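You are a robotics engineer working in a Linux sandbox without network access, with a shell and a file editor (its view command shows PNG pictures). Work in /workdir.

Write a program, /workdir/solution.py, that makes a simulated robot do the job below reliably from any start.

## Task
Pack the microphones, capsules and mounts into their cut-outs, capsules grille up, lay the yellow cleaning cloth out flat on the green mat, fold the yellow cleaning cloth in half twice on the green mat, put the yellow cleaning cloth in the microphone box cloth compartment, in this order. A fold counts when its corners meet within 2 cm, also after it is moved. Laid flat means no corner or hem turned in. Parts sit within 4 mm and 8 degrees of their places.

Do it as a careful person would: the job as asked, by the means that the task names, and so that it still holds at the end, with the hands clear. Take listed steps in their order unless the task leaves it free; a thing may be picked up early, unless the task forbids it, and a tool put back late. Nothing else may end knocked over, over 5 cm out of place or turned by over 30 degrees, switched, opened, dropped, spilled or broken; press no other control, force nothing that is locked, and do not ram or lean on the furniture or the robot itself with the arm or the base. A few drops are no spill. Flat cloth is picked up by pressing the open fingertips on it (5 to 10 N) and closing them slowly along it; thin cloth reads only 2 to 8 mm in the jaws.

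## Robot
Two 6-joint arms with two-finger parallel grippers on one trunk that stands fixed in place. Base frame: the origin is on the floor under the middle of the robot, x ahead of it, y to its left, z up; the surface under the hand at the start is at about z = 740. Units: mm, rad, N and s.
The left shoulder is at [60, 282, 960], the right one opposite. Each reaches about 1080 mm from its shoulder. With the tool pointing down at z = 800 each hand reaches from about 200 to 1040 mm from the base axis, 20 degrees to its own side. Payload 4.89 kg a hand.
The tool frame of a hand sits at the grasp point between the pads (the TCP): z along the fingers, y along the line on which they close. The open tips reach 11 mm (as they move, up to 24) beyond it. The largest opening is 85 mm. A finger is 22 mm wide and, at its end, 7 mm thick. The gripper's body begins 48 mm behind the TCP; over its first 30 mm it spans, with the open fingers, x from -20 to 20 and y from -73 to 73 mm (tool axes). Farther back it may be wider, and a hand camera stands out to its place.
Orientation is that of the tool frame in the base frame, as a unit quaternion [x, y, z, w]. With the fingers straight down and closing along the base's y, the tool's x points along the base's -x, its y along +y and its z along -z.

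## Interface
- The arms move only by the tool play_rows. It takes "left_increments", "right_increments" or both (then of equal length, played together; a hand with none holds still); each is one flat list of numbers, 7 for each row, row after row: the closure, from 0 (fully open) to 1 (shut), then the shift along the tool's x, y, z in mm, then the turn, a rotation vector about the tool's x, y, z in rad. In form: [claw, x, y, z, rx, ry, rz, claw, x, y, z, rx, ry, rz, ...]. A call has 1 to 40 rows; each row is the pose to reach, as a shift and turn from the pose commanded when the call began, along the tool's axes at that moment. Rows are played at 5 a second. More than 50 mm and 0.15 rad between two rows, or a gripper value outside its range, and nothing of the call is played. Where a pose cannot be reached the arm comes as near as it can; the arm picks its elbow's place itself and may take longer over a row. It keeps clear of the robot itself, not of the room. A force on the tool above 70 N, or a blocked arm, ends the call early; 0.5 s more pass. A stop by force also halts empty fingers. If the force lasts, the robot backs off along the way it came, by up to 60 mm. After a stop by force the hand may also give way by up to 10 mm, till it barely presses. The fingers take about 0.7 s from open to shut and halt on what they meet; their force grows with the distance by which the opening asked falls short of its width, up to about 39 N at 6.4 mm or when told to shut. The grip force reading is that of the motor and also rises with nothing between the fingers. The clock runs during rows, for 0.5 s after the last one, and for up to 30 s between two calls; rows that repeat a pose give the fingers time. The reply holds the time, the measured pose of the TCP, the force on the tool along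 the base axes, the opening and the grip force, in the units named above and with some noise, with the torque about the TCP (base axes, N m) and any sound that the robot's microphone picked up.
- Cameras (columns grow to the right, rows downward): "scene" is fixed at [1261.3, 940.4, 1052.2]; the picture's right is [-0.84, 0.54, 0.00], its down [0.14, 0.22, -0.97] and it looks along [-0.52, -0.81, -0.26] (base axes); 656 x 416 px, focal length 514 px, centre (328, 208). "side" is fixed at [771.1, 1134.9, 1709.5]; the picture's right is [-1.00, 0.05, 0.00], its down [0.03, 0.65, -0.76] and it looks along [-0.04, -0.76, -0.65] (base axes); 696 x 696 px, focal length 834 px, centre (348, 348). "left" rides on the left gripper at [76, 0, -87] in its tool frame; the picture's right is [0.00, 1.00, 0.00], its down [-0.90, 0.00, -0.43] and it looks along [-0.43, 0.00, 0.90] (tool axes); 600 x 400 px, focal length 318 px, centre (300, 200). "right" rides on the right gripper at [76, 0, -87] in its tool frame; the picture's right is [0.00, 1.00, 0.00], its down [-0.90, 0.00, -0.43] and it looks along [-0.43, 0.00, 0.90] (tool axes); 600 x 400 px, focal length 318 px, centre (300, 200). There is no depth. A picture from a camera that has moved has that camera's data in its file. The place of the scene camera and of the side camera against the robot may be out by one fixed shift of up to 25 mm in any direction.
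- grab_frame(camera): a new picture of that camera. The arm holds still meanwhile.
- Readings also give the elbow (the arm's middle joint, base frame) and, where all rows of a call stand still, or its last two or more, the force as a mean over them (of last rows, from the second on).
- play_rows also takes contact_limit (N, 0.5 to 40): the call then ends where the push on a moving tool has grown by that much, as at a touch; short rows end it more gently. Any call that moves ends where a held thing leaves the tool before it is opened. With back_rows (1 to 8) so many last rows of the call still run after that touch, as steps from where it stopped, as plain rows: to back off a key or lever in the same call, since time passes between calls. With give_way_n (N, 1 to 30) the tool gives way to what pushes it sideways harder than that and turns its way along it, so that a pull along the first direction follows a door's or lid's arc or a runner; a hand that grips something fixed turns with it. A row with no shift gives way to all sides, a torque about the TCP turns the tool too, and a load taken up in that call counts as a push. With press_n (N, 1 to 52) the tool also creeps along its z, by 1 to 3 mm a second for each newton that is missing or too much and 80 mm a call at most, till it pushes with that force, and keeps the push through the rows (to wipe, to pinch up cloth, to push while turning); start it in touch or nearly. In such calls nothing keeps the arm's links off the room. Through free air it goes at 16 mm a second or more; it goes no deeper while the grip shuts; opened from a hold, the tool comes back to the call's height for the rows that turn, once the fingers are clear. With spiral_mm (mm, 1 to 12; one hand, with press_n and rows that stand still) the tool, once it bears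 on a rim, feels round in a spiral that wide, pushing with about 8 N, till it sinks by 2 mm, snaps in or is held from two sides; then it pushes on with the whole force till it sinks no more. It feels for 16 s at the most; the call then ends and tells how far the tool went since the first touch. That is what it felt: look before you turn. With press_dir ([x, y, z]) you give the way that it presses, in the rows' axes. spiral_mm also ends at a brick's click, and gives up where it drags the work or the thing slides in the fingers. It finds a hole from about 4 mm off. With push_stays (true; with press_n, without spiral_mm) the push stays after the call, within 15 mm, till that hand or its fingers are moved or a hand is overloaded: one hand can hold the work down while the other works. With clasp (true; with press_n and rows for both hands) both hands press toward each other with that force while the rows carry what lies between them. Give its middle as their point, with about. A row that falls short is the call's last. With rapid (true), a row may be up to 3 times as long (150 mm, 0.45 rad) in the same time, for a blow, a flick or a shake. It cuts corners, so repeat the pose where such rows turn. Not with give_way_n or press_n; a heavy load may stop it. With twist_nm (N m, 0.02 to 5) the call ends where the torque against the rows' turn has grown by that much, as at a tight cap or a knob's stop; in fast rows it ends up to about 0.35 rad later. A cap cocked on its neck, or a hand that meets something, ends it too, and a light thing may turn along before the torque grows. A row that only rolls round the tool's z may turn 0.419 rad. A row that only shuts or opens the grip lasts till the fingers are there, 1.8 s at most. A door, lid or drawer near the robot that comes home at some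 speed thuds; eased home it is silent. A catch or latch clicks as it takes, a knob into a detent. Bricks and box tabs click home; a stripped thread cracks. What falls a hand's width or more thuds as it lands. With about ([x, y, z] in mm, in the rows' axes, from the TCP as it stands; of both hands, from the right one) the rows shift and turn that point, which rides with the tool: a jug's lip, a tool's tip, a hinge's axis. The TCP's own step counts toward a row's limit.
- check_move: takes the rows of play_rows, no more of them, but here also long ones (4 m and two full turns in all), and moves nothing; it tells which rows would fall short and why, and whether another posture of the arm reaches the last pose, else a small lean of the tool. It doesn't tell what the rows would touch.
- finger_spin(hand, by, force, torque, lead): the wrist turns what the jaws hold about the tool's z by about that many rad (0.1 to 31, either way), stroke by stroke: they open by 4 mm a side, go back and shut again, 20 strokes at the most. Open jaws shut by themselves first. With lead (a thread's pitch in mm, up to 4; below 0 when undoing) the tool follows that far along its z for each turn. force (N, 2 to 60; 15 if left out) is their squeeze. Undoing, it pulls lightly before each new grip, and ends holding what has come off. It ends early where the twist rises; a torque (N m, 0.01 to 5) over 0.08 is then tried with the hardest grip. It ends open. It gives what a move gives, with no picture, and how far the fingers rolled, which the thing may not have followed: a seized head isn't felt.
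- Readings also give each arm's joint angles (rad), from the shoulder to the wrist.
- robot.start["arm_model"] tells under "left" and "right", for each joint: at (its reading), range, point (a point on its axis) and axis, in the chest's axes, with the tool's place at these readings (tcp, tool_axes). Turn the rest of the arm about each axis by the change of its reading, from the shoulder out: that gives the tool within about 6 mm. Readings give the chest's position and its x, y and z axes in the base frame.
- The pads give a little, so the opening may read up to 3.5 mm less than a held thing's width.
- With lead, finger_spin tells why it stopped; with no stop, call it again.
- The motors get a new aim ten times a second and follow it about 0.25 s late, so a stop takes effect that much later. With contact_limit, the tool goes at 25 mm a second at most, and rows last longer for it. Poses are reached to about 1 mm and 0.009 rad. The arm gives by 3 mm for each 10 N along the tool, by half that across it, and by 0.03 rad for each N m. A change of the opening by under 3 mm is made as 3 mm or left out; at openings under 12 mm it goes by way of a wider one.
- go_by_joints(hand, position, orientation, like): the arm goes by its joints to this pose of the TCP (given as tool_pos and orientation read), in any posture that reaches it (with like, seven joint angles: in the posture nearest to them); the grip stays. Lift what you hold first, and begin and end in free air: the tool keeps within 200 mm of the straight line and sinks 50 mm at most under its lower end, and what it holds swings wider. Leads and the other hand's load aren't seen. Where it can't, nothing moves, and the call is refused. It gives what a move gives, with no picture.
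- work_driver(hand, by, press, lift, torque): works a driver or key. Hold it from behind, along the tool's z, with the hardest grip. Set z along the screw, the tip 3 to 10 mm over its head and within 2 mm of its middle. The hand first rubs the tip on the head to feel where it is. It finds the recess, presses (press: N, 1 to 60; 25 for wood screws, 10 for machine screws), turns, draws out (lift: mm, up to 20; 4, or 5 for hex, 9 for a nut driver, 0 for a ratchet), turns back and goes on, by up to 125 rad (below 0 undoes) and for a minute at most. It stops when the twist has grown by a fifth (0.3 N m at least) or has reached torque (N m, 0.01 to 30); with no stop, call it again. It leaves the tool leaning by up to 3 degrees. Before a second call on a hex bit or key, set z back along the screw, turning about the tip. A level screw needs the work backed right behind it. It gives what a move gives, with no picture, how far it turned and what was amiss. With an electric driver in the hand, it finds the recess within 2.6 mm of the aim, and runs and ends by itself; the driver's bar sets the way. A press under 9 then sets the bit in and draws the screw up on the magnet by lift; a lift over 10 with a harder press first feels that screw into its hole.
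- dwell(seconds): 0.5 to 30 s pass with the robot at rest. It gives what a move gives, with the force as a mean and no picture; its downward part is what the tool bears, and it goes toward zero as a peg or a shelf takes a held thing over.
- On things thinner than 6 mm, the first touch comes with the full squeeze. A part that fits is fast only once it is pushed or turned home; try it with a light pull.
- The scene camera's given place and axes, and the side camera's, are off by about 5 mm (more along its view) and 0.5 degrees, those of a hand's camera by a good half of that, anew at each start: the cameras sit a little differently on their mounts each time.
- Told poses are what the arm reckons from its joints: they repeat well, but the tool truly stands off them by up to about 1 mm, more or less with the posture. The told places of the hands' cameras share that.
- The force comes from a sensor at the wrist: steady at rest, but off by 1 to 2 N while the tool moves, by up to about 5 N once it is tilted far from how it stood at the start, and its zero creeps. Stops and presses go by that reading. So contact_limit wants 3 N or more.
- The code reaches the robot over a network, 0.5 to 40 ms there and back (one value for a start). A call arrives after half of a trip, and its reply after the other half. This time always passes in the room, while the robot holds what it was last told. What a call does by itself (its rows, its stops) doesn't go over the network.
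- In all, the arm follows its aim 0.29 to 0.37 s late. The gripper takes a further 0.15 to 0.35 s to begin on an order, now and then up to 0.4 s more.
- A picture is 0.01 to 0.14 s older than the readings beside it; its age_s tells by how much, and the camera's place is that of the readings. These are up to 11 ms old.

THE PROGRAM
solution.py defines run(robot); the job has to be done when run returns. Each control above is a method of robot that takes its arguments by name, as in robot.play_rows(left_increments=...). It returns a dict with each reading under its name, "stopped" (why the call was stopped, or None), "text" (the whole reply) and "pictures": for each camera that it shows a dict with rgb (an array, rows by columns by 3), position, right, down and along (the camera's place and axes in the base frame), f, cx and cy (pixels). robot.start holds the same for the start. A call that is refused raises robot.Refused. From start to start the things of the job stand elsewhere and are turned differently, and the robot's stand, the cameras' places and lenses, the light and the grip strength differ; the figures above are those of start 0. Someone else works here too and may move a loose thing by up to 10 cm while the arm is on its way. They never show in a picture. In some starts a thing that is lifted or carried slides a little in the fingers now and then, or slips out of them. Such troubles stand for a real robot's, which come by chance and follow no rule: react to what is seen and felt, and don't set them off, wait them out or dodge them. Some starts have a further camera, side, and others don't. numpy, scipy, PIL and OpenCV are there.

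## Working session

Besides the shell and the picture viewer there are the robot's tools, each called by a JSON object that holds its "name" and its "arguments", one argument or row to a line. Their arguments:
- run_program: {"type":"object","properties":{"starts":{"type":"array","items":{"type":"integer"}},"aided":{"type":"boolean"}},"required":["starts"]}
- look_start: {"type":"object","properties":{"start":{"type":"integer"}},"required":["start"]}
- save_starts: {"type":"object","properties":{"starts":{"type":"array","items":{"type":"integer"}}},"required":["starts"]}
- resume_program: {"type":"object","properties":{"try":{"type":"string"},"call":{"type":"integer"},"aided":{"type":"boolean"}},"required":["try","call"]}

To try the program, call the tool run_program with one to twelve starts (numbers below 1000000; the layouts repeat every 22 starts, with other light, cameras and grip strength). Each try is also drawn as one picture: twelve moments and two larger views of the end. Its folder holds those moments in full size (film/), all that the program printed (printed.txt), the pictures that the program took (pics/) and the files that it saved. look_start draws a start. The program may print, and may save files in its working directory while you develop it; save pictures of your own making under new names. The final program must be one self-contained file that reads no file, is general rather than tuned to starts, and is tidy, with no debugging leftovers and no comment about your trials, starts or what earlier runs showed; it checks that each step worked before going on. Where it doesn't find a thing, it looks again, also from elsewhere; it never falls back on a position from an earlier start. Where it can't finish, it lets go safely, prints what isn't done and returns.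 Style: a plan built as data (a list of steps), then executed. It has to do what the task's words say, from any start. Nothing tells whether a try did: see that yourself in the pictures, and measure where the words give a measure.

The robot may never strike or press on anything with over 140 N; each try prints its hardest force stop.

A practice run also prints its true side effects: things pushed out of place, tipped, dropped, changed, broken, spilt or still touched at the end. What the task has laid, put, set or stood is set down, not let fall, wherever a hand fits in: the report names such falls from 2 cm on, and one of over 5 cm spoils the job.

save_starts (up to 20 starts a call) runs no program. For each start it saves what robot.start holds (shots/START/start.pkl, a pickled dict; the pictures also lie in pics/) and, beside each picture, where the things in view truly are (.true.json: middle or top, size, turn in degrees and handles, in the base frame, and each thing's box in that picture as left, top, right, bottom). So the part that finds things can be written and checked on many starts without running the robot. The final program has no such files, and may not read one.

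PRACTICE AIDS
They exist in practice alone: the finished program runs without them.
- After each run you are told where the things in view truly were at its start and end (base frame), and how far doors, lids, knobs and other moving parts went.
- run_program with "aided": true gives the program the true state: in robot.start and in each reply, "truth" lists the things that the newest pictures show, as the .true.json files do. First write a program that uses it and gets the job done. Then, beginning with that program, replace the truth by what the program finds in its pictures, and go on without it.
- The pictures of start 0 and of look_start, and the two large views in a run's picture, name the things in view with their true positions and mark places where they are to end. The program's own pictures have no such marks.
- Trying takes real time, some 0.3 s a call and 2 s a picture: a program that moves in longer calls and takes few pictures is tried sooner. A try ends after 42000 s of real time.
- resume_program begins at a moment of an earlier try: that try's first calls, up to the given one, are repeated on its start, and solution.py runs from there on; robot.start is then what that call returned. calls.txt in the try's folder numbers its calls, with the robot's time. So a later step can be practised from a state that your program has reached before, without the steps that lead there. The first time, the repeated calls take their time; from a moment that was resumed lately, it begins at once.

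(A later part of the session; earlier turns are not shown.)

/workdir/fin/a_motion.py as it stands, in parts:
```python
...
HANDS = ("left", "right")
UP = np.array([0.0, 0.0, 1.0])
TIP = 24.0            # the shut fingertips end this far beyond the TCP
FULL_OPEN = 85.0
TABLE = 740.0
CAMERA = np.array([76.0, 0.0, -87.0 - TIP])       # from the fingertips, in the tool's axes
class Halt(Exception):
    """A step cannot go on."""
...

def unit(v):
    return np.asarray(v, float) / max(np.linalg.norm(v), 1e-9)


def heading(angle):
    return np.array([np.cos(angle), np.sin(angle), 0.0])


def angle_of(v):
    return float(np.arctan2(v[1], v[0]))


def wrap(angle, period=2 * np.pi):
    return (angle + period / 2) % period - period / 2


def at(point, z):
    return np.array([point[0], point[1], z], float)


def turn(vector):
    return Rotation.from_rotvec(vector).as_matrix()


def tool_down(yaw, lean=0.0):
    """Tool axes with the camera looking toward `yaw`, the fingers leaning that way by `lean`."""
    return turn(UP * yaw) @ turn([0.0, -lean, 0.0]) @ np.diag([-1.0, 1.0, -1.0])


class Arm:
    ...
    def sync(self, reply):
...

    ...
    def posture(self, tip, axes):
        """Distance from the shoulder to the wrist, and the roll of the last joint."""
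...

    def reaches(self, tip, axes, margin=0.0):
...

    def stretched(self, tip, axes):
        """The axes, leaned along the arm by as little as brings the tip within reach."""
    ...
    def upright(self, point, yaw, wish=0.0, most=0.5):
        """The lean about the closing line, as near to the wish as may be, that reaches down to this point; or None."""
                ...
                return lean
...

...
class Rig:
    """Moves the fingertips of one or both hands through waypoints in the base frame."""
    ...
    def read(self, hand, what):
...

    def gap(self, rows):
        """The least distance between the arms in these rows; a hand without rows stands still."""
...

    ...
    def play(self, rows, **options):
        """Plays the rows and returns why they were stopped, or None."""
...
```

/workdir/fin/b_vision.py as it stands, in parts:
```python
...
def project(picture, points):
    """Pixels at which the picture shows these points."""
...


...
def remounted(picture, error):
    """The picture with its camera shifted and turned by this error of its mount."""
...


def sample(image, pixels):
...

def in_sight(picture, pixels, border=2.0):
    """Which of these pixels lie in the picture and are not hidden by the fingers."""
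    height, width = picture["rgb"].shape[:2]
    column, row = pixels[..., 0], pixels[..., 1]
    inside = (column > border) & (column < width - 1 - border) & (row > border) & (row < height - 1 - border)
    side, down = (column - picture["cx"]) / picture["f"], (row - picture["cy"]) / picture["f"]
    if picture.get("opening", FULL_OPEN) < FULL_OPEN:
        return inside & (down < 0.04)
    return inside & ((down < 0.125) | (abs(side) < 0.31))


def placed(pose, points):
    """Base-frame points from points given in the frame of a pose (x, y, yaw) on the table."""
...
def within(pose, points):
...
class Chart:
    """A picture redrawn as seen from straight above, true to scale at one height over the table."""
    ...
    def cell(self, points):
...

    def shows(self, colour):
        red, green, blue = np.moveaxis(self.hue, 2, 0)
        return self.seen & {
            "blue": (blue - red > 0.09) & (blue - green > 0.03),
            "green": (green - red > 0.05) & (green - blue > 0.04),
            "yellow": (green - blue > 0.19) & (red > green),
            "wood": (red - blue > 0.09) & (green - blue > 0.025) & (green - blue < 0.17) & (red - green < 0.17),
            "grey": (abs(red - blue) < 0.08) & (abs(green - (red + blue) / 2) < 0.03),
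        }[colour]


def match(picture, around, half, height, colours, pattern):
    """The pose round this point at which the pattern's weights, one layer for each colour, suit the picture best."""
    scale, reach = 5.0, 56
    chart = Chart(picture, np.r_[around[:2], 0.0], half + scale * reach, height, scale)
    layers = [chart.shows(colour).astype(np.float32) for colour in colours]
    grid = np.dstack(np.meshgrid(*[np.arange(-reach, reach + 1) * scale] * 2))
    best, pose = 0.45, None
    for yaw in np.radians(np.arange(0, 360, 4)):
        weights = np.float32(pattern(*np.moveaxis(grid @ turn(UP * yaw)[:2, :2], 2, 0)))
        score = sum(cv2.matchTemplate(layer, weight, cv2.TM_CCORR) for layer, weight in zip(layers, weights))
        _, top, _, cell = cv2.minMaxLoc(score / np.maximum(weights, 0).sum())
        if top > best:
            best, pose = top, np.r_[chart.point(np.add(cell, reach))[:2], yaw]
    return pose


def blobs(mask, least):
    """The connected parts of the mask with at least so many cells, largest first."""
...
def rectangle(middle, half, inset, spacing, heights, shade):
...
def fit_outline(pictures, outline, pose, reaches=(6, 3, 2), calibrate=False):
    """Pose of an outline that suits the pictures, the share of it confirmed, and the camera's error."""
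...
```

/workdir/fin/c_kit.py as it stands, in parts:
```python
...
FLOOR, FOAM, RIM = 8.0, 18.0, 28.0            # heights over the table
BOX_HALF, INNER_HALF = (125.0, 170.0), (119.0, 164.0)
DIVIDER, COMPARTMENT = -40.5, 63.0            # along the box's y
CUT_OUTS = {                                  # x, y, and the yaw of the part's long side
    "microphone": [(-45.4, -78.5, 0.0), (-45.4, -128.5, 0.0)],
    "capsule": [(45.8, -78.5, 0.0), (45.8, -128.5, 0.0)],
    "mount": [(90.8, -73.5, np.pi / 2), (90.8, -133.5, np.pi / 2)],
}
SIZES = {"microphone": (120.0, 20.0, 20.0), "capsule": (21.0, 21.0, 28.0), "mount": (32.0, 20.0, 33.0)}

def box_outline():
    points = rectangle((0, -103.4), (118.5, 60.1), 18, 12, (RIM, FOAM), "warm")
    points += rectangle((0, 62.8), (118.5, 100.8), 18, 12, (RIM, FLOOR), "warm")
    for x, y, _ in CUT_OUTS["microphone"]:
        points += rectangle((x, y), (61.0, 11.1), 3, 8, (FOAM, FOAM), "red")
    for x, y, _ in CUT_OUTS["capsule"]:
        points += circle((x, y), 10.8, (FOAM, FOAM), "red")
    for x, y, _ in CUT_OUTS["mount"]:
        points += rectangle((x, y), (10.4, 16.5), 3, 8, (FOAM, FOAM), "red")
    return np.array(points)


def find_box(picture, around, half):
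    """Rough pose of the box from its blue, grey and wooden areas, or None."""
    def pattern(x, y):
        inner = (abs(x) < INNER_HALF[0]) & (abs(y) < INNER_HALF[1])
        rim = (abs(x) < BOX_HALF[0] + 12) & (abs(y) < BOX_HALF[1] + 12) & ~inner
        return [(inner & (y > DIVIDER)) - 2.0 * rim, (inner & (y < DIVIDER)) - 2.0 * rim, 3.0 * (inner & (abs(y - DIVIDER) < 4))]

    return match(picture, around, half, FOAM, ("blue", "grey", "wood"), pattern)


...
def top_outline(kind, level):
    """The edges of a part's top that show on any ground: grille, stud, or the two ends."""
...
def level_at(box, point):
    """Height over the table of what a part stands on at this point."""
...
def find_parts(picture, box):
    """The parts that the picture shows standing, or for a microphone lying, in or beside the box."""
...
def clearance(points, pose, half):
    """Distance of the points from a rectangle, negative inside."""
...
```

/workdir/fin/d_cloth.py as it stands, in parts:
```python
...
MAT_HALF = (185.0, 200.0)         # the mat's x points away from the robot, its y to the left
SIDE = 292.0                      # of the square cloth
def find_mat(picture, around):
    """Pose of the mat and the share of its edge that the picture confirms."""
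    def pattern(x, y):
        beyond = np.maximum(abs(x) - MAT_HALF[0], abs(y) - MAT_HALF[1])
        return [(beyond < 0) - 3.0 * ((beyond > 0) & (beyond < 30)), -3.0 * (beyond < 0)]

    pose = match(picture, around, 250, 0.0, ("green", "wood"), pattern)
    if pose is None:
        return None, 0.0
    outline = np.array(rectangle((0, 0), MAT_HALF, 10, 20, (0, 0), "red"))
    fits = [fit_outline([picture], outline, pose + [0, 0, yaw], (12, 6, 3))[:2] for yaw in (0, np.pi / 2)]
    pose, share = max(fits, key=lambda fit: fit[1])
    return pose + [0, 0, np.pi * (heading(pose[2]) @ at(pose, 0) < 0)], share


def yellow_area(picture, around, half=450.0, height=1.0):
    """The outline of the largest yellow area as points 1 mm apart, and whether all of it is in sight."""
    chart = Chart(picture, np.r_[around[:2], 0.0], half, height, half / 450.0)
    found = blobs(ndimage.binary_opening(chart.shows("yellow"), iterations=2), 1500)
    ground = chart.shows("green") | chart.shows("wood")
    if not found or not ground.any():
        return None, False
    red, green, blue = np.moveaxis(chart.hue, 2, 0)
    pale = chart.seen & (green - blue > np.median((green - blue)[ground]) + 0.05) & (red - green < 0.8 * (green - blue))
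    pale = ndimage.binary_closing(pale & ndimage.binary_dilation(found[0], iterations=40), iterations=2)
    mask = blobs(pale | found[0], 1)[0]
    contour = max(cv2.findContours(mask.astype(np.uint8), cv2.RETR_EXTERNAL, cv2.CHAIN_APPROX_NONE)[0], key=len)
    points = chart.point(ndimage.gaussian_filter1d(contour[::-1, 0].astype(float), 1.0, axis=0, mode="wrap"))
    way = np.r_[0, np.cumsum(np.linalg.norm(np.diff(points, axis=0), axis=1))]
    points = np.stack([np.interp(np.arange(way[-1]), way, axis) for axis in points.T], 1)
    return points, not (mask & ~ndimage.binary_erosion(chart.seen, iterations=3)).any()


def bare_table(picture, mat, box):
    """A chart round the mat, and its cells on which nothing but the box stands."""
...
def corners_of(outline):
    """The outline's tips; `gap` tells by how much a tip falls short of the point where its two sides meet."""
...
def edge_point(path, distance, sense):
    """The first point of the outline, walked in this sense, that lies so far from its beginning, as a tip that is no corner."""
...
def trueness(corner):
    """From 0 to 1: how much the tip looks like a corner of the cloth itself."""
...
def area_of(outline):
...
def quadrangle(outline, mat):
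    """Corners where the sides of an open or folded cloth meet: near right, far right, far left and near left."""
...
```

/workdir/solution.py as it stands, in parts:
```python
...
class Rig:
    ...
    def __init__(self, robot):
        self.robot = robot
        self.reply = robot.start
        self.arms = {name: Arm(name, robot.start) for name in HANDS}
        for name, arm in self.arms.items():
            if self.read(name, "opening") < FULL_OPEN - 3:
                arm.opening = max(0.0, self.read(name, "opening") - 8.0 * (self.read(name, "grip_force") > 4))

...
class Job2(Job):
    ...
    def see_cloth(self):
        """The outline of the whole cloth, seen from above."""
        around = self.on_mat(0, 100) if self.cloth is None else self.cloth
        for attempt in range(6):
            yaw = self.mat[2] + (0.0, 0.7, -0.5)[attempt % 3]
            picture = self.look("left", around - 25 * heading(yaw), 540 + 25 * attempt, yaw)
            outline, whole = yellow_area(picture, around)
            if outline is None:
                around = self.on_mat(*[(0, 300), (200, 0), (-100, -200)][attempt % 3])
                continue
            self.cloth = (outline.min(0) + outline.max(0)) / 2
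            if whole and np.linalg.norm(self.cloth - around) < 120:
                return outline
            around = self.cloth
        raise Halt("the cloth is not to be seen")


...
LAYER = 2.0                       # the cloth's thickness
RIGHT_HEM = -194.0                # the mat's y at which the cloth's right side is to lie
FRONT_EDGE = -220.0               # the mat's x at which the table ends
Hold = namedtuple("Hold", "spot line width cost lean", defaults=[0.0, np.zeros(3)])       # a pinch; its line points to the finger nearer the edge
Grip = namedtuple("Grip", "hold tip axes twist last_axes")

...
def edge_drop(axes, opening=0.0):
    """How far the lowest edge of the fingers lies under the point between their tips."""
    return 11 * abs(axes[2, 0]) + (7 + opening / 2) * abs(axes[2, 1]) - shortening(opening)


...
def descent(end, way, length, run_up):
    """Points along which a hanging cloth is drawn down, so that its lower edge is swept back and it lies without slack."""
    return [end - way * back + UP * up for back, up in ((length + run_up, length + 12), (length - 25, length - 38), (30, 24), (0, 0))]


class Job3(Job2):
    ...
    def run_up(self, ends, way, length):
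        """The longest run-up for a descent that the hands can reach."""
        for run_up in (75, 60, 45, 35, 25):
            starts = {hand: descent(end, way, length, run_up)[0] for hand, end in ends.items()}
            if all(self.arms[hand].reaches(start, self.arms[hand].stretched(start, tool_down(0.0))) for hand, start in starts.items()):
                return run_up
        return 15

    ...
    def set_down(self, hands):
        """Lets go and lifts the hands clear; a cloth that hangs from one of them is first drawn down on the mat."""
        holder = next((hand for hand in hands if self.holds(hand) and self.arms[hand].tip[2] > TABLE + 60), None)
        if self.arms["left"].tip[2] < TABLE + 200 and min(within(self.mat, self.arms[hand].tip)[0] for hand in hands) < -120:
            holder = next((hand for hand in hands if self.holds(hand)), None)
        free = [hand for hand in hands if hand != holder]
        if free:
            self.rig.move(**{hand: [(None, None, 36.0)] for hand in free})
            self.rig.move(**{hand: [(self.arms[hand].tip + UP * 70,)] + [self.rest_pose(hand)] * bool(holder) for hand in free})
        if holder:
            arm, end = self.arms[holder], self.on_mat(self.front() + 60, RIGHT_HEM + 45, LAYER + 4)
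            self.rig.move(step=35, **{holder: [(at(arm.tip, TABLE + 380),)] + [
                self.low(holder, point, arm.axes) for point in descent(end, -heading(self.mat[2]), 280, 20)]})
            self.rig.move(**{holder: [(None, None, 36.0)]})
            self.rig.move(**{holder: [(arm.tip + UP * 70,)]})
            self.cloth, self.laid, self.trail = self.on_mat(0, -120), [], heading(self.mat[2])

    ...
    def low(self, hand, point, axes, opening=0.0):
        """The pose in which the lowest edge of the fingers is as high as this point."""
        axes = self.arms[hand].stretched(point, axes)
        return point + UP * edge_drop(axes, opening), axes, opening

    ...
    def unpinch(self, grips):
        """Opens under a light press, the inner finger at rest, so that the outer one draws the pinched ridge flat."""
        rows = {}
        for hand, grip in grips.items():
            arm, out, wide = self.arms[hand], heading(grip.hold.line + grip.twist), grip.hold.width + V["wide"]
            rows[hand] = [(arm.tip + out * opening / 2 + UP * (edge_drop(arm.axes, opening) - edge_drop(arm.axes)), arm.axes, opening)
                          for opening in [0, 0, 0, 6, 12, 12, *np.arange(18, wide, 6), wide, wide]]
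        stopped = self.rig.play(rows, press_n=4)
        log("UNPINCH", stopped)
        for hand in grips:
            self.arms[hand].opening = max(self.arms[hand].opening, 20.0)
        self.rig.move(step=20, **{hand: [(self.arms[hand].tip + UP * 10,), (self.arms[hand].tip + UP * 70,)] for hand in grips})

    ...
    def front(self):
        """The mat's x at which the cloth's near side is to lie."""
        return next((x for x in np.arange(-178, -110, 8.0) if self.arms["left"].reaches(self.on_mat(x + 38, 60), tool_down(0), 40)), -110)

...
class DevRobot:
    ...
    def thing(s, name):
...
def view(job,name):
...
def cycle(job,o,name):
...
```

View /workdir/v/a.jpg

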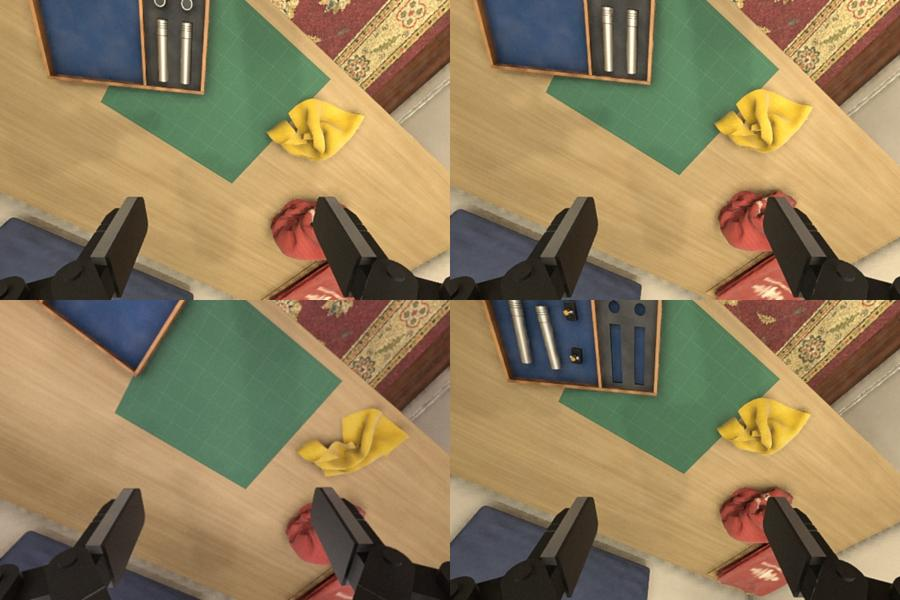

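```bash
cd /workdir; python3 - <<'E'
def sub(f,a,b,n=1):
    s=open(f).read(); assert s.count(a)>=1,(f,a); open(f,'w').write(s.replace(a,b))
v='fin/b_vision.py'
sub(v,'def match(picture, around, half, height, colours, pattern):','def match(picture, around, half, height, colours, pattern, least):')
sub(v,'    layers = [chart.shows(colour).astype(np.float32) for colour in colours]','    layers = [chart.shows(*colour.split()).astype(np.float32) for colour in colours]')
sub(v,'best, pose = 0.45, None','best, pose = least, None')
sub(v,'''    def shows(self, colour):
        red, green, blue = np.moveaxis(self.hue, 2, 0)
        return self.seen & {''','''    def shows(self, *colours):
        red, green, blue = np.moveaxis(self.hue, 2, 0)
        masks = {''')
sub(v,'''        }[colour]
''','''        }
        return self.seen & np.any([masks[colour] for colour in colours], axis=0)
''')
sub(v,'''    if picture.get("opening", FULL_OPEN) < FULL_OPEN:''','''    if picture.get("opening", FULL_OPEN) < FULL_OPEN - 1:''')
k='fin/c_kit.py'
sub(k,'''def find_box(picture, around, half):
    """Rough pose of the box from its blue, grey and wooden areas, or None."""''','''def find_box(picture, around, half):
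    """Rough pose of the box from the colours of its compartment, foam and divider, or None."""''')
sub(k,'("blue", "grey", "wood"), pattern)','("blue yellow", "grey", "wood"), pattern, 0.4)')
c='fin/d_cloth.py'
sub(c,'("green", "wood"), pattern)','("green", "wood"), pattern, 0.2)')
sub(c,'chart.shows("green") | chart.shows("wood")','chart.shows("green", "wood")')
E
cat > fin/e_scene.py <<'E'


# ---------------------------------------------------------------- looking

HOVER = 78.0                      # the open fingertips over the table, for a close look into the box


def must(stopped):
    if stopped:
        raise Halt(stopped)


class Scene:
    """Takes the hands' cameras round, and keeps where the box, the mat and the cloth were last seen."""

    def __init__(self, robot):
        self.rig = Rig(robot)
        self.arms = self.rig.arms
        self.errors = {}
        self.outline = box_outline()
        self.box = self.mat = self.cloth = None

    def on_mat(self, x, y, z=0.0):
        return placed(self.mat, [x, y, z])

    def rest_pose(self, hand):
        base = self.arms[hand].base
        return at(base + [340.0, -0.1 * base[1], 0.0], TABLE + 300), tool_down(0.0), FULL_OPEN

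    def go(self, hand, tip, axes, opening=FULL_OPEN):
        """Through free air to this pose, while the other hand goes to rest."""
        def move(names):
            ways = {}
            for name in names:
                arm, goal = self.arms[name], (tip, axes, opening) if name == hand else self.rest_pose(name)
                if name == hand or np.linalg.norm(goal[0] - arm.tip) > 10:
                    ways[name] = [(at(arm.tip, max(min(goal[0][2], TABLE + 110), arm.tip[2])),), goal]
            return ways and self.rig.move(hold=2, **ways)

        for order in ([HANDS], [[other_than(hand)], [hand]], [[hand], [other_than(hand)]]):
            if not any(map(move, order)):
                self.arms[hand].sync(self.rig.reply)
                return
        raise Halt(f"the {hand} hand is held up on its way")

    def picture(self, hand):
        picture = dict(self.rig.picture(hand), opening=self.arms[hand].opening)
        return remounted(picture, self.errors.get(hand, np.zeros(6)))

    def look(self, hand, target, height, yaw=None):
        """A picture from so high over the table, with the target in the middle of the free view."""
        arm = self.arms[hand]
        bearing = arm.bearing(at(target, 0))
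        views = []
        for lean, lower in itertools.product(np.arange(-0.3, 0.61, 0.03), (0, 40, 80, 120, 200)):
            axes = turn(np.cross(heading(bearing), UP) * lean) @ tool_down(bearing if yaw is None else yaw, -0.1)
            ray = axes @ unit([-0.215, 0.0, 1.0])
            tip = at(target, TABLE) + ray * max(height - lower, 200) / ray[2] - axes @ CAMERA
            views.append((abs(lean) + lower / 250 + 9 * (not arm.reaches(tip, axes, 8.0)), tip, axes))
        _, tip, axes = min(views, key=lambda view: view[0])
        self.go(hand, tip, axes)
        return self.picture(hand)

    def scan(self):
        """Pictures of the table from high up near the robot, one after the other."""
        for hand, yaw, lean in [("left", -0.4, 0.15), ("right", 0.3, 0.15), ("left", 0.4, 0.15),
                                ("right", -0.4, 0.15), ("left", -1.2, -0.2), ("left", 1.2, -0.2)]:
            self.go(hand, at(self.arms[hand].base * [1, 0.55, 1] + [440.0, 0, 0], TABLE + 430), tool_down(yaw, lean))
            yield self.picture(hand)

    def nearer_hand(self, point):
        return min(HANDS, key=lambda hand: np.linalg.norm(point[:2] - self.arms[hand].base[:2]) - 120 * (hand == "left"))

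    def locate_box(self):
        for picture in self.scan():
            rough = find_box(picture, [650, 0], 600)
            if rough is None:
                continue
            near = self.look(self.nearer_hand(rough), rough, 400)
            rough = find_box(near, rough, 150)
            if rough is not None:
                box, share, _ = fit_outline([near], self.outline, rough, (8, 4, 2))
                log("box", box, share)
                if share > 0.5:
                    self.box = box
                    return self.calibrate(self.nearer_hand(box))
        raise Halt("the box is not to be seen")

    def calibrate(self, hand):
        """Finds, once, how the hand's camera truly sits, from views of the box with the hand turned and shifted."""
        if hand in self.errors:
            return
        arm, spot = self.arms[hand], placed(self.box, [0, -70, HOVER])
        ahead = heading(arm.bearing(spot))
        while arm.posture(spot, tool_down(0.0))[0] > arm.LONGEST - 25:
            spot = spot - 10 * ahead
        aside, pictures = 80 * np.cross(UP, ahead), []
        for shift, yaw in [(0, -1.7), (aside + 60 * UP, 0), (0, 0), (60 * UP - aside, 0), (0, 1.7)]:
            self.go(hand, spot + shift, tool_down(angle_of(ahead) + yaw))
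            pictures.append(self.picture(hand))
        box, share, error = fit_outline(pictures, self.outline, self.box, (14, 7, 3, 2), True)
        log("calib", hand, box[:2], np.degrees(box[2]).round(2), round(share, 2), error[:3], np.degrees(error[3:]).round(2).tolist())
        if share < 0.62:
            raise Halt("the views of the box do not agree")
        self.box, self.errors[hand] = box, error

    def track_box(self, picture):
        """Updates the box's pose; False if the picture does not show it where it was."""
        box, share, _ = fit_outline([picture], self.outline, self.box, (5, 3, 2))
        log("track", (box - self.box)[:2], np.degrees(box[2] - self.box[2]).round(2), round(share, 2))
        if share > 0.4:
            self.box = box
        return share > 0.4

    def inspect(self, attempt=0):
        """A picture of the whole box; each further attempt looks from elsewhere."""
        for _ in range(3):
            hand = min(self.errors, key=lambda name: np.linalg.norm(self.arms[name].base[:2] - self.box[:2]))
            bearing = self.arms[hand].bearing(at(self.box, 0))
            yaw = bearing + wrap(self.box[2] - bearing, np.pi) + (0.0, 1.2, -1.2)[attempt % 3]
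            picture = self.look(hand, self.box, 340 + 60 * (attempt % 2), yaw)
            if self.track_box(picture):
                return picture
            self.locate_box()
        raise Halt("the box is not where it seemed to be")

    def locate_mat(self):
        if "left" not in self.errors:
            self.inspect()
            self.calibrate("left")
        for picture in self.scan():
            chart = Chart(picture, np.array([650.0, 0, 0]), 700.0, 0.0, 5.0)
            for green in blobs(chart.shows("green"), 400)[:1]:
                around = chart.points[green].mean(0)
                mat, share = find_mat(self.look("left", around, 560), around)
                log("mat", mat, share)
                if share > 0.45:
                    self.mat = mat
                    return
        raise Halt("the mat is not to be seen")

    def see_cloth(self, height=540.0, level=1.0, swing=0.0):
        """The outline of the whole cloth, whose edge lies at this level, seen from so high above."""
        around = self.on_mat(0, 100) if self.cloth is None else self.cloth
        elsewhere = itertools.cycle([self.on_mat(0, 300), self.on_mat(200, 0), self.on_mat(-100, -200), at(self.box, TABLE)])
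        for attempt in range(9):
            yaw = self.mat[2] + swing + (0.0, 0.7, -0.5)[attempt % 3]
            picture = self.look("left", around - height / 22 * heading(yaw), min(height + 35 * attempt, 680), yaw)
            outline, whole = yellow_area(picture, around, height=level)
            if outline is None:
                around, height = next(elsewhere), max(height, 540.0)
                continue
            self.cloth = (outline.min(0) + outline.max(0)) / 2
            if whole and np.linalg.norm(self.cloth - around) < 120:
                return outline
            around = self.cloth
        raise Halt("the cloth is not to be seen")
E
python3 - <<'E'
f='/workdir/fin/a_motion.py'; s=open(f).read()
s=s.replace('''def unit(v):''','''def other_than(hand):
    return HANDS[hand == HANDS[0]]


def unit(v):''',1); open(f,'w').write(s)
E
cat > fin/f_pack.py <<'E'


# ---------------------------------------------------------------- packing

GRIP_HEIGHT = {"microphone": 8.0, "capsule": 13.0, "mount": 15.5}     # fingertips over the part's underside
GRIP_WIDTH = {"microphone": 20.0, "capsule": 21.0, "mount": 12.0}
CARRY = 46.0                      # a carried part's underside over the table
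PROBES = [(0, 0), (1, 0), (-1, 0), (0, 1), (0, -1), (1, 1), (-1, -1), (1, -1), (-1, 1), (2, 0), (-2, 0), (0, 2), (0, -2)]


class Packer:
    """Moves the parts into their cut-outs, and the box over the table."""

    def __init__(self, scene):
        self.scene, self.rig, self.arms = scene, scene.rig, scene.arms
        self.packed = set()
        self.home = None

    def cut_out(self, kind, index):
        x, y, yaw = CUT_OUTS[kind][index]
        return np.r_[placed(self.scene.box, [x, y, 0])[:2], self.scene.box[2] + yaw]

    def finger_room(self, part, yaw, others):
        """The gap that is left beside the fingers when they touch the part."""
        box, width = self.scene.box, GRIP_WIDTH[part.kind] / 2 + 7.0
        corners = placed(np.r_[part.pose[:2], yaw], [(x, y, 0) for x in (-11, 0, 11) for y in (-width, width)])
        gaps = [clearance(corners, other.pose, np.divide(SIZES[other.kind][:2], 2)).min() for other in others]
        if part.level + GRIP_HEIGHT[part.kind] < RIM + 2:
            x, y, _ = within(box, corners).T
            walls = abs(clearance(corners, box, np.add(INNER_HALF, 3))) - 3
            gaps += [walls.min(), np.where(abs(x) < INNER_HALF[0], abs(y - DIVIDER) - 3, np.inf).min()]
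        return min(gaps, default=np.inf)

    def plan_grasp(self, part, goal, others):
        """Hand, tool yaw at the part, tool yaw at the goal, and lean. A microphone keeps the way that its head points."""
        if part.kind == "capsule":
            pairs = [(yaw, yaw + more) for yaw in np.radians(np.arange(0, 360, 15)) for more in (0.0, 0.5, -0.5, 1.0, -1.0)]
        else:
            pairs = [(part.pose[2] + first, goal[2] + second) for first in (0, np.pi) for second in (0, np.pi)]
        tips, choices = (at(part.pose, TABLE + 16), at(goal, TABLE + 16)), []
        for (hand, arm), yaws in itertools.product(self.arms.items(), pairs):
            for lean in sorted(np.arange(-0.5, 0.51, 0.05), key=abs):
                if all(arm.reaches(tip + UP * rise, tool_down(yaw, lean), 6.0) for tip, yaw in zip(tips, yaws) for rise in (0, 60)):
                    rolls = [arm.posture(tip, tool_down(yaw, lean))[1] for tip, yaw in zip(tips, yaws)]
                    cost = (6 * abs(lean) + 0.5 * abs(rolls[1] - rolls[0]) + 0.1 * np.abs(rolls).sum()
                            + 0.8 * (hand not in self.scene.errors) + 0.1 * (hand == "right")
                            + 0.5 * max(0.0, 8.0 - self.finger_room(part, yaws[0], others))
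                            + 5.0 * (part.kind == "microphone" and np.cos(yaws[1] - yaws[0]) < 0))
                    choices.append((cost, hand, *yaws, lean))
                    break
        if not choices:
            raise Halt(f"the {part.kind} is out of reach")
        return min(choices)[1:]

    def seated(self, picture, kind, index):
        """Whether the picture shows the part's top just where it is when the part sits in this cut-out."""
        goal = self.cut_out(kind, index)
        pose, share, _ = fit_outline([picture], top_outline(kind, FLOOR), goal, (4, 3, 2))
        marks = {"microphone": [(x, 0) for x in range(-40, 41, 10)], "mount": [(0, 0), (2, 0), (-2, 0)],
                 "capsule": [9.6 * heading(angle)[:2] for angle in np.arange(12) * np.pi / 6]}[kind]
        top = project(picture, placed(pose, [[(*mark, FLOOR + SIZES[kind][2]) for mark in marks]]))
        foam = project(picture, placed(self.scene.box, [[(x, -103.5, FOAM) for x in range(-100, 101, 10)]]))
        red = picture["rgb"][..., 0].astype(np.float32)
        glow = np.median(sample(red, top)) / np.median(sample(red, foam)[in_sight(picture, foam)])
        log("seated?", kind, index, (pose - goal)[:2], round(share, 2), round(glow, 2))
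        return np.linalg.norm((pose - goal)[:2]) < 2.5 and share > 0.55 and glow > 1.2

    def pack(self, kind, index):
        for attempt in range(8):
            if (kind, index) in self.packed:
                return
            parts = find_parts(self.scene.inspect(attempt), self.scene.box)
            goal = self.cut_out(kind, index)
            taken = [self.cut_out(kind, other) for name, other in self.packed if name == kind]
            loose = [part for part in parts if part.kind == kind
                     and all(np.linalg.norm(part.pose[:2] - pose[:2]) > 8 for pose in taken)]
            if loose:
                part = min(loose, key=lambda part: np.linalg.norm(part.pose[:2] - goal[:2]))
                if self.transfer(part, index, [other for other in parts if other is not part]):
                    self.packed.add((kind, index))
                    return
        raise Halt(f"the {kind} did not go into its cut-out")

    def check(self):
        """Looks whether all parts still sit in their cut-outs; those that don't count as unpacked again."""
        doubtful = set(self.packed)
        for attempt in range(4):
            picture = self.scene.inspect(attempt)
            doubtful = {place for place in doubtful if not self.seated(picture, *place)}
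            if not doubtful:
                return
        self.packed -= doubtful
        raise Halt("a part has left its cut-out")

    def transfer(self, part, index, others):
        """One try at bringing the part into its cut-out; tells whether it sits there."""
        kind, scene, rig = part.kind, self.scene, self.rig
        for _ in range(3):
            hand, yaw, last_yaw, lean = self.plan_grasp(part, self.cut_out(kind, index), others)
            scene.calibrate(hand)
            scene.go(hand, at(part.pose, TABLE + HOVER + part.level - FLOOR), tool_down(yaw, lean))
            picture = scene.picture(hand)
            if not scene.track_box(picture):
                return False
            if np.linalg.norm(part.pose[:2] - self.cut_out(kind, index)[:2]) < 6 and self.seated(picture, kind, index):
                return True
            near = [seen for seen in find_parts(picture, scene.box)
                    if seen.kind == kind and np.linalg.norm(seen.pose[:2] - part.pose[:2]) < 15]
            if not near:
                return False
            part, twist = near[0], 0.0 if kind == "capsule" else wrap(near[0].pose[2] - part.pose[2], np.pi)
            if abs(twist) < 0.15:
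                break
        arm, yaw, last_yaw = self.arms[hand], yaw + twist, last_yaw - scene.box[2]
        opening = GRIP_WIDTH[kind] + np.clip(2 * self.finger_room(part, yaw, others) - 4, 6, 16)
        tip, axes = at(part.pose, TABLE + part.level + GRIP_HEIGHT[kind] + 11 * abs(np.sin(lean))), tool_down(yaw, lean)
        log("grasp", kind, hand, np.degrees([yaw, twist, lean]), opening, within(scene.box, tip))
        if not self.grasp(hand, tip, axes, opening, GRIP_WIDTH[kind]):
            return False
        ahead, grip = heading(yaw) @ (arm.tip - at(part.pose, 0)), arm.tip[2] - TABLE - part.level
        over = at(self.cut_out(kind, index), TABLE + CARRY + grip)
        stopped = rig.move(step=22, hold=2, **{hand: [(at(arm.tip, over[2]),), (over, tool_down(last_yaw + scene.box[2], lean))]})
        if rig.read(hand, "opening") < GRIP_WIDTH[kind] - 5:
            log("lost it")
            self.let_go(hand, 30.0)
            return False
        if not stopped and scene.track_box(scene.picture(hand)):
            last_yaw += scene.box[2]
            goal = at(self.cut_out(kind, index), TABLE + FLOOR + grip) + ahead * heading(last_yaw)
            if self.insert(hand, goal, tool_down(last_yaw, lean), max(0.0, FOAM - FLOOR + 0.5 - GRIP_HEIGHT[kind])):
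                self.let_go(hand, GRIP_WIDTH[kind] + 9)
                scene.go(hand, at(goal, TABLE + HOVER), arm.axes)
                picture = scene.picture(hand)
                return scene.track_box(picture) and self.seated(picture, kind, index)
        log("put back")
        if not rig.move(step=22, **{hand: [(at(arm.tip, over[2]),), (at(tip, over[2]), axes)]}):
            rig.move(step=3, options={"contact_limit": 4}, **{hand: [(tip,)]})
        self.let_go(hand, opening)
        return False

    def grasp(self, hand, tip, axes, opening, width):
        """Comes down from above and shuts the fingers; True if they then hold a thing of this width."""
        rig, arm = self.rig, self.arms[hand]
        must(rig.move(step=8, hold=1, **{hand: [(tip + UP * 29, axes, opening)]}))
        arm.sync(rig.reply)
        if not rig.move(hold=1, options={"contact_limit": 5}, **{hand: [(tip, axes)]}):
            rig.move(**{hand: [(None, None, 0.0)]})
            arm.sync(rig.reply)
            if abs(rig.read(hand, "opening") - width) < 4:
                return True
        self.let_go(hand, opening)
        return False

    def insert(self, hand, tip, axes, shy):
        """Lowers the held part into its cut-out, feeling round for it; tells whether it went in."""
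        arm, depth = self.arms[hand], FOAM - FLOOR
        self.rig.move(step=10, hold=2, options={"contact_limit": 5}, **{hand: [(tip + UP * (depth + 4), axes)]})
        arm.sync(self.rig.reply)
        for x, y in PROBES:
            goal = tip + 0.9 * (x * unit(at(axes[:, 0], 0)) + y * axes[:, 1])
            if x or y:
                self.rig.move(hold=1, **{hand: [(arm.tip + UP * 2.5,), (at(goal, arm.tip[2] + 2.5), axes)]})
            self.rig.move(step=1.2, options={"contact_limit": 3.5}, **{hand: [(at(goal, arm.tip[2] - 0.5), axes), (goal + UP * shy,)]})
            log("probe", x, y, np.array(self.rig.read(hand, "tool_pos")) + TIP * axes[:, 2] - tip, self.rig.read(hand, "ft_torque"))
            if arm.tip[2] - tip[2] < depth - 3.5:
                return True
        return False

    def let_go(self, hand, opening):
        arm = self.arms[hand]
        self.rig.move(**{hand: [(None, None, opening)]})
        self.rig.move(step=15, **{hand: [(at(arm.tip, max(arm.tip[2], TABLE + 55)),)]})

    # ------------------------------------------------------------ moving the box

    def parking(self):
        """The nearest pose for the box, over bare table, that leaves the mat free and the compartment within reach."""
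        scene, bare = self.scene, False
        for y in (-500, -230):
            chart, seen = bare_table(scene.look("right", scene.on_mat(100, y), 520, scene.mat[2] + np.pi / 2), scene.mat, scene.box)
            bare = bare | seen
        solid = ndimage.binary_opening(~bare, np.ones((2, 1))) | ndimage.binary_opening(~bare, np.ones((1, 2)))
        room = np.float32(chart.scale * ndimage.distance_transform_edt(~ndimage.binary_propagation(solid, mask=~bare)))
        rim = np.array(rectangle((0, 0), BOX_HALF, 0, 25, (0, 0), "red"))[:, :3] * [1, 1, 0]
        shifts = np.array([scene.on_mat(x, y) - scene.on_mat(0, 0) for x in range(-300, 451, 15) for y in range(-330, 100, 15)])

        def swept(points, twist, share=1.0):
            return placed(scene.box + [0, 0, share * twist], points) + share * shifts[:, None]

        choices = []
        for twist in np.radians(np.arange(-60, 61, 10)):
            cost = np.linalg.norm(shifts, axis=1) + 200 * abs(twist)
            for share in (0.25, 0.5, 0.75, 1.0):
                cost += 20 * np.maximum(14 * min(1, 2 * share) - sample(room, chart.cell(swept(rim, twist, share))), 0).sum(1)
            x, y, _ = np.moveaxis(within(scene.mat, swept(rim, twist)), 2, 0)
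            cost += 10 * np.maximum(np.minimum(y + 238, 250 - x), 0).max(1)
            middle = swept([[0, COMPARTMENT, 0]], twist)[:, 0, :2]
            cost += 3 * sum(np.maximum(np.linalg.norm(middle - arm.base[:2], axis=1) - 820, 0) for arm in self.arms.values())
            choices.append((cost.min(), *shifts[cost.argmin(), :2], twist))
        log("parking", within(scene.mat, at(scene.box + min(choices)[1:], 0))[:2], np.array(min(choices)) * [1, 1, 1, 57.3])
        return scene.box + min(choices)[1:]

    def slide_box(self, goal, tolerance):
        """Slides the box by its divider to this pose."""
        scene = self.scene

        def pose(box):
            return placed(box, [0, DIVIDER, FOAM + 2.5 + 11 * abs(np.sin(lean))]), tool_down(box[2] + side, lean)

        for attempt in range(6):
            scene.inspect(attempt)
            goal = np.r_[goal[:2], scene.box[2] + wrap(goal[2] - scene.box[2])]
            log("box miss", np.linalg.norm((goal - scene.box)[:2]), np.degrees(goal[2] - scene.box[2]))
            if np.linalg.norm((goal - scene.box)[:2]) + 150 * abs(goal[2] - scene.box[2]) < tolerance:
                return
            choices = []
            for (hand, arm), side, lean in itertools.product(self.arms.items(), (0, np.pi), np.arange(-0.5, 0.51, 0.05)):
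                poses = [pose(box) for box in np.linspace(scene.box, goal, 4)]
                rolls = np.array([arm.posture(*each)[1] for each in poses])
                if np.ptp(rolls) < 2.5 and all(arm.reaches(tip + UP * rise, axes, 6) for tip, axes in poses for rise in (0, 55)):
                    choices.append((6 * abs(lean) + 0.1 * abs(rolls).max() + 0.8 * (hand not in scene.errors), hand, side, lean))
            if not choices:
                break
            _, hand, side, lean = min(choices)
            tip, axes = pose(scene.box)
            scene.go(hand, at(tip, TABLE + HOVER), axes)
            if hand in scene.errors and not scene.track_box(scene.picture(hand)):
                continue
            if self.grasp(hand, *pose(scene.box), 24.0, 4.5):
                self.rig.move(step=12, hold=1, **{hand: [pose(goal)]})
                scene.box = goal
                self.let_go(hand, 24.0)
        raise Halt("the box does not come to its place")

    def park_box(self):
        self.scene.inspect()
        if self.home is None:
            self.home = self.scene.box
        self.slide_box(self.parking(), 15.0)

    def return_box(self):
        if self.home is not None:
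            self.slide_box(self.home, 8.0)
E
cat > fin/g_hands.py <<'E'


# ---------------------------------------------------------------- pinching and carrying the cloth

LAYER = 2.0                       # the cloth's thickness
RIGHT_HEM = -194.0                # the mat's y at which the cloth's right side is to lie
FRONT_EDGE = -220.0               # the mat's x at which the table ends
GATHERED = 8.0                    # the opening down to which the fingers close under a press
FIRM = 12.0                       # the least grip force of fingers that are truly shut

# A pinch. Its closing line points to the outer finger; `lean` is where the fingers should point, and `tilt` lowers the outer one.
Hold = namedtuple("Hold", "spot line width cost lean tilt", defaults=[0.0, np.zeros(3), 0.0])
Grip = namedtuple("Grip", "hold tip axes twist last_axes")


def edge_drop(axes, opening=0.0):
    """How far the lowest edge of the fingers lies under the point between their tips."""
    shortening = 56.7 - np.sqrt(57.0 ** 2 - (opening / 2 - 6.0) ** 2)
    return 11 * abs(axes[2, 0]) + (7 + opening / 2) * abs(axes[2, 1]) - shortening


def tilted(axes, toward, angle):
    """The axes with the hand's body tipped toward this direction."""
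    return turn(np.cross(UP, toward) * angle) @ axes


def descent(end, way, length, run_up):
    """Points along which a hanging cloth is drawn down, so that its lower edge is swept back and it lies without slack."""
    return [end - way * back + UP * up for back, up in ((length + run_up, length + 12), (length - 25, length - 38), (30, 24), (0, 0))]


def arcs(starts, goals, twist):
    """For each hand (point, turn made) on the way to its goal, while the pair turns about its middle."""
    first, last = (np.mean(list(points.values()), 0) for points in (starts, goals))
    shares = np.linspace(0.0, 1.0, 2 + int(abs(twist) / 0.3) * (len(starts) - 1))[:-1]
    return {hand: [((1 - share) * (first + turn(UP * share * twist) @ (starts[hand] - first))
                    + share * (last + turn(UP * (share - 1) * twist) @ (goals[hand] - last)), turn(UP * share * twist))
                   for share in shares] for hand in starts}


class ClothHands:
    """Pinches the cloth, carries it and lets it go, with one hand or both."""

    def __init__(self, scene):
        self.scene, self.rig, self.arms = scene, scene.rig, scene.arms

    def mat_axis(self, quarters=0):
        return heading(self.scene.mat[2] + quarters * np.pi / 2)

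    def front(self):
        """The mat's x at which the cloth's near side is to lie."""
        return next((x for x in np.arange(-178, -110, 8.0)
                     if self.arms["left"].reaches(self.scene.on_mat(x + 38, 60), tool_down(0), 40)), -110.0)

    def may_pinch(self, spot):
        box = self.scene.box
        compartment = np.r_[placed(box, [0, COMPARTMENT, 0])[:2], box[2]]
        return (clearance(spot, box, BOX_HALF) > 30 and within(self.scene.mat, spot)[0] > FRONT_EDGE + 30
                or clearance(spot, compartment, COMPARTMENT_HALF) < -40)

    def run_up(self, ends, way, length):
        """The longest run-up for a descent that the hands can reach."""
        for run_up in (75, 60, 45, 35, 25):
            starts = {hand: descent(end, way, length, run_up)[0] for hand, end in ends.items()}
            if all(self.arms[hand].reaches(start, self.arms[hand].stretched(start, tool_down(0.0))) for hand, start in starts.items()):
                return run_up
        return 15

    def options(self, hand, holds, twist, swing, course, dodges):
        """The ways in which this hand can take the cloth and bring it along, as (cost, grip, poses)."""
        arm = self.arms[hand]
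        for hold, side, dodge in itertools.product(holds, (np.pi / 2, -np.pi / 2), dodges):
            yaw, spot = hold.line + side, at(hold.spot, TABLE + level_at(self.scene.box, hold.spot))
            wish = hold.lean @ heading(yaw)
            lean = arm.upright(spot, yaw, wish + dodge)
            if lean is None or not self.may_pinch(spot):
                continue
            last_lean = arm.upright(course[-1], yaw + twist, wish + dodge, 0.36) or wish + dodge
            axes, last_axes = (tilted(tool_down(yaw + made, leaned), heading(hold.line + made), hold.tilt)
                               for made, leaned in ((0.0, lean), (twist, last_lean)))
            tip = spot + heading(yaw) * np.clip(60 * lean, -8, 8) + UP * edge_drop(axes, hold.width)
            carried = [(point, made @ axes) for point, made in swing] + [(point, last_axes) for point in course]
            poses = [(tip, axes, hold.width), (tip - heading(hold.line) * hold.width / 2, axes, 0.0)]
            poses += [(point, arm.stretched(point, attitude), 0.0) for point, attitude in carried]
            rolls = np.array([arm.posture(*pose[:2])[1] for pose in poses])
            if all(arm.reaches(*pose[:2]) for pose in poses[:1] + poses[2:]) and (len(dodges) == 1 or abs(np.diff(rolls)).max() < 2.0):
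                strain = abs(np.hypot(*poses[-1][1][2, :2]) - np.hypot(wish, hold.tilt))
                cost = hold.cost + 1.5 * abs(lean - wish) + strain + 0.05 * abs(rolls).max() + 0.2 * np.ptp(rolls)
                yield cost, Grip(hold, tip, axes, twist, last_axes), poses

    def plan(self, holds, twist, courses):
        """The best grips out of each hand's holds with which the cloth can be turned so far and follow the courses; or None."""
        swings = arcs({hand: own[0].spot + UP * 90 for hand, own in holds.items()}, {hand: own[0] for hand, own in courses.items()}, twist)
        dodges = (0.0,) if len(holds) == 1 else (0.0, 0.16, -0.16, 0.32, -0.32)
        options = [list(self.options(hand, own, twist, swings[hand], courses[hand], dodges)) for hand, own in holds.items()]
        for choice in sorted(itertools.product(*options), key=lambda choice: sum(option[0] for option in choice))[:400]:
            grips, poses = ({hand: option[index] for hand, option in zip(holds, choice)} for index in (1, 2))
            if len(holds) == 1 or (self.rig.gap({hand: own[:2] for hand, own in poses.items()}) > 4 and self.rig.gap(poses) > 4
                                   and self.rig.gap(self.rig.rows(self.approach(grips, 1), 45.0)) > 4):
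                return grips
        return None

    def approach(self, grips, layers):
        """The ways of the open fingertips to just over the cloth."""
        ways = {}
        for hand, grip in grips.items():
            now, tip = self.arms[hand].tip, grip.tip + UP * max(LAYER * layers + 1 - grip.hold.tilt * grip.hold.width, 3.0)
            ways[hand] = [(at(now, max(now[2], TABLE + 60)),), (tip + UP * 70, grip.axes, grip.hold.width)]
            ways[hand] += [(tip + UP * rise,) for rise in (28, 9, 0)]
        return ways

    def holds(self, hand, least=0.25):
        return self.arms[hand].opening == 0 and self.rig.read(hand, "opening") > least and self.rig.read(hand, "grip_force") > 1.5

    def shut(self, hands):
        """Shuts the fingers in a move of its own; those that halt without force are eased and shut again."""
        for attempt in range(3):
            if attempt:
                self.rig.move(**{hand: [(None, None, max(GATHERED, self.rig.read(hand, "opening") + 4))] for hand in hands})
            self.rig.move(**{hand: [(None, None, 0.0)] for hand in hands})
            hands = [hand for hand in hands if self.rig.read(hand, "grip_force") < FIRM]
            if not hands:
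                return

    def pinch(self, grips, layers=1, slide=1.0, least=0.25):
        """Presses the open fingertips on the cloth and shuts them; with `slide` the inner finger keeps its place."""
        rig, missing = self.rig, grips
        for attempt in range(3):
            if rig.move(**self.approach(missing, layers)):
                break
            rows = {}
            for hand, (hold, _, axes, *_) in missing.items():
                out = axes[:, 1] * np.sign(axes[:, 1] @ heading(hold.line))
                closing = list(np.linspace(hold.width, GATHERED, 6)) + [GATHERED]
                rows[hand] = [(self.arms[hand].tip - slide * out * (hold.width - opening) / 2, axes, opening)
                              for opening in [hold.width] * 4 + closing]
            rig.play(rows, press_n=8 + attempt)
            self.shut(missing)
            rig.move(step=8, hold=1, **{hand: [(self.arms[hand].tip + UP * 14,)] for hand in missing})
            log("PINCH", attempt, layers, {hand: (rig.read(hand, "opening"), rig.read(hand, "grip_force"), round(57 * np.hypot(*grips[hand].axes[2, :2]))) for hand in missing})
            for hand in missing:
                self.arms[hand].sync(rig.reply)
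            missing = {hand: grip._replace(hold=grip.hold._replace(width=grip.hold.width + 4),
                                           tip=grip.tip - 4 * slide * heading(grip.hold.line))
                       for hand, grip in missing.items() if not self.holds(hand, least)}
            if not missing:
                return True
            rig.move(**{hand: [(None, None, 36.0)] for hand in missing})
        self.set_down()
        return False

    def low(self, hand, point, axes, opening=0.0):
        """The pose in which the lowest edge of the fingers is as high as this point."""
        axes = self.arms[hand].stretched(point, axes)
        return point + UP * edge_drop(axes, opening), axes, opening

    def follow(self, ways, step):
        """Moves the pinched cloth along the ways; if it is lost, sets down what is left."""
        stopped = self.rig.move(step=step, hold=1, **ways)
        if stopped or not all(map(self.holds, ways)):
            log("LOST", stopped, [self.rig.read(hand, "opening") for hand in ways])
            self.set_down()
            return False
        return True

    def hoist(self, grips, goals, height, step):
        """Lifts the cloth straight up to this height and swings it to the goals."""
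        twist = next(iter(grips.values())).twist
        swings = arcs({hand: at(self.arms[hand].tip, TABLE + height) for hand in grips}, goals, twist)
        return self.follow({hand: [(point, made @ grip.axes) for point, made in swings[hand]] + [(goals[hand], grip.last_axes)]
                            for hand, grip in grips.items()}, step)

    def carry(self, grips, courses, step):
        return self.follow({hand: [self.low(hand, point, grips[hand].last_axes) for point in course]
                            for hand, course in courses.items()}, step)

    def sweep(self, grips, ends, length):
        """Lets go, and brushes the pinched ridge down and outward with the inner finger."""
        ways = {}
        for hand, grip in grips.items():
            out = heading(grip.hold.line + grip.twist)
            ways[hand] = [self.low(hand, ends[hand] + out * share * length, grip.last_axes, 16.0)
                          for share in (0, 0, 0, 0, 0.15, 0.3, 0.5, 0.75, 1)]
            ways[hand] += [(ways[hand][-1][0] + UP * rise,) for rise in (10, 35, 75)]
        if self.rig.move(**ways):
            self.set_down()

    def unpinch(self, grips):
        """Opens under a light press, the inner finger at rest, so that the outer one draws the pinched ridge flat."""
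        rows = {}
        for hand, grip in grips.items():
            arm, out, wide = self.arms[hand], heading(grip.hold.line + grip.twist), grip.hold.width + 24
            rows[hand] = [(arm.tip + out * opening / 2 + UP * (edge_drop(arm.axes, opening) - edge_drop(arm.axes)), arm.axes, opening)
                          for opening in [0, 0, 0, 6, 12, 12, *np.arange(18, wide, 6), wide, wide]]
        self.rig.play(rows, press_n=4)
        self.rig.move(step=20, **{hand: [(self.arms[hand].tip + UP * 10,), (self.arms[hand].tip + UP * 70,)] for hand in grips})

    def set_down(self):
        """Lets go and lifts the hands clear; a cloth that hangs from one of them is first drawn down on the mat."""
        scene, rig = self.scene, self.rig
        holder = next((hand for hand, arm in self.arms.items() if self.holds(hand) and (
            arm.tip[2] > TABLE + 60 or within(scene.mat, arm.tip)[0] < FRONT_EDGE + 50)), None)
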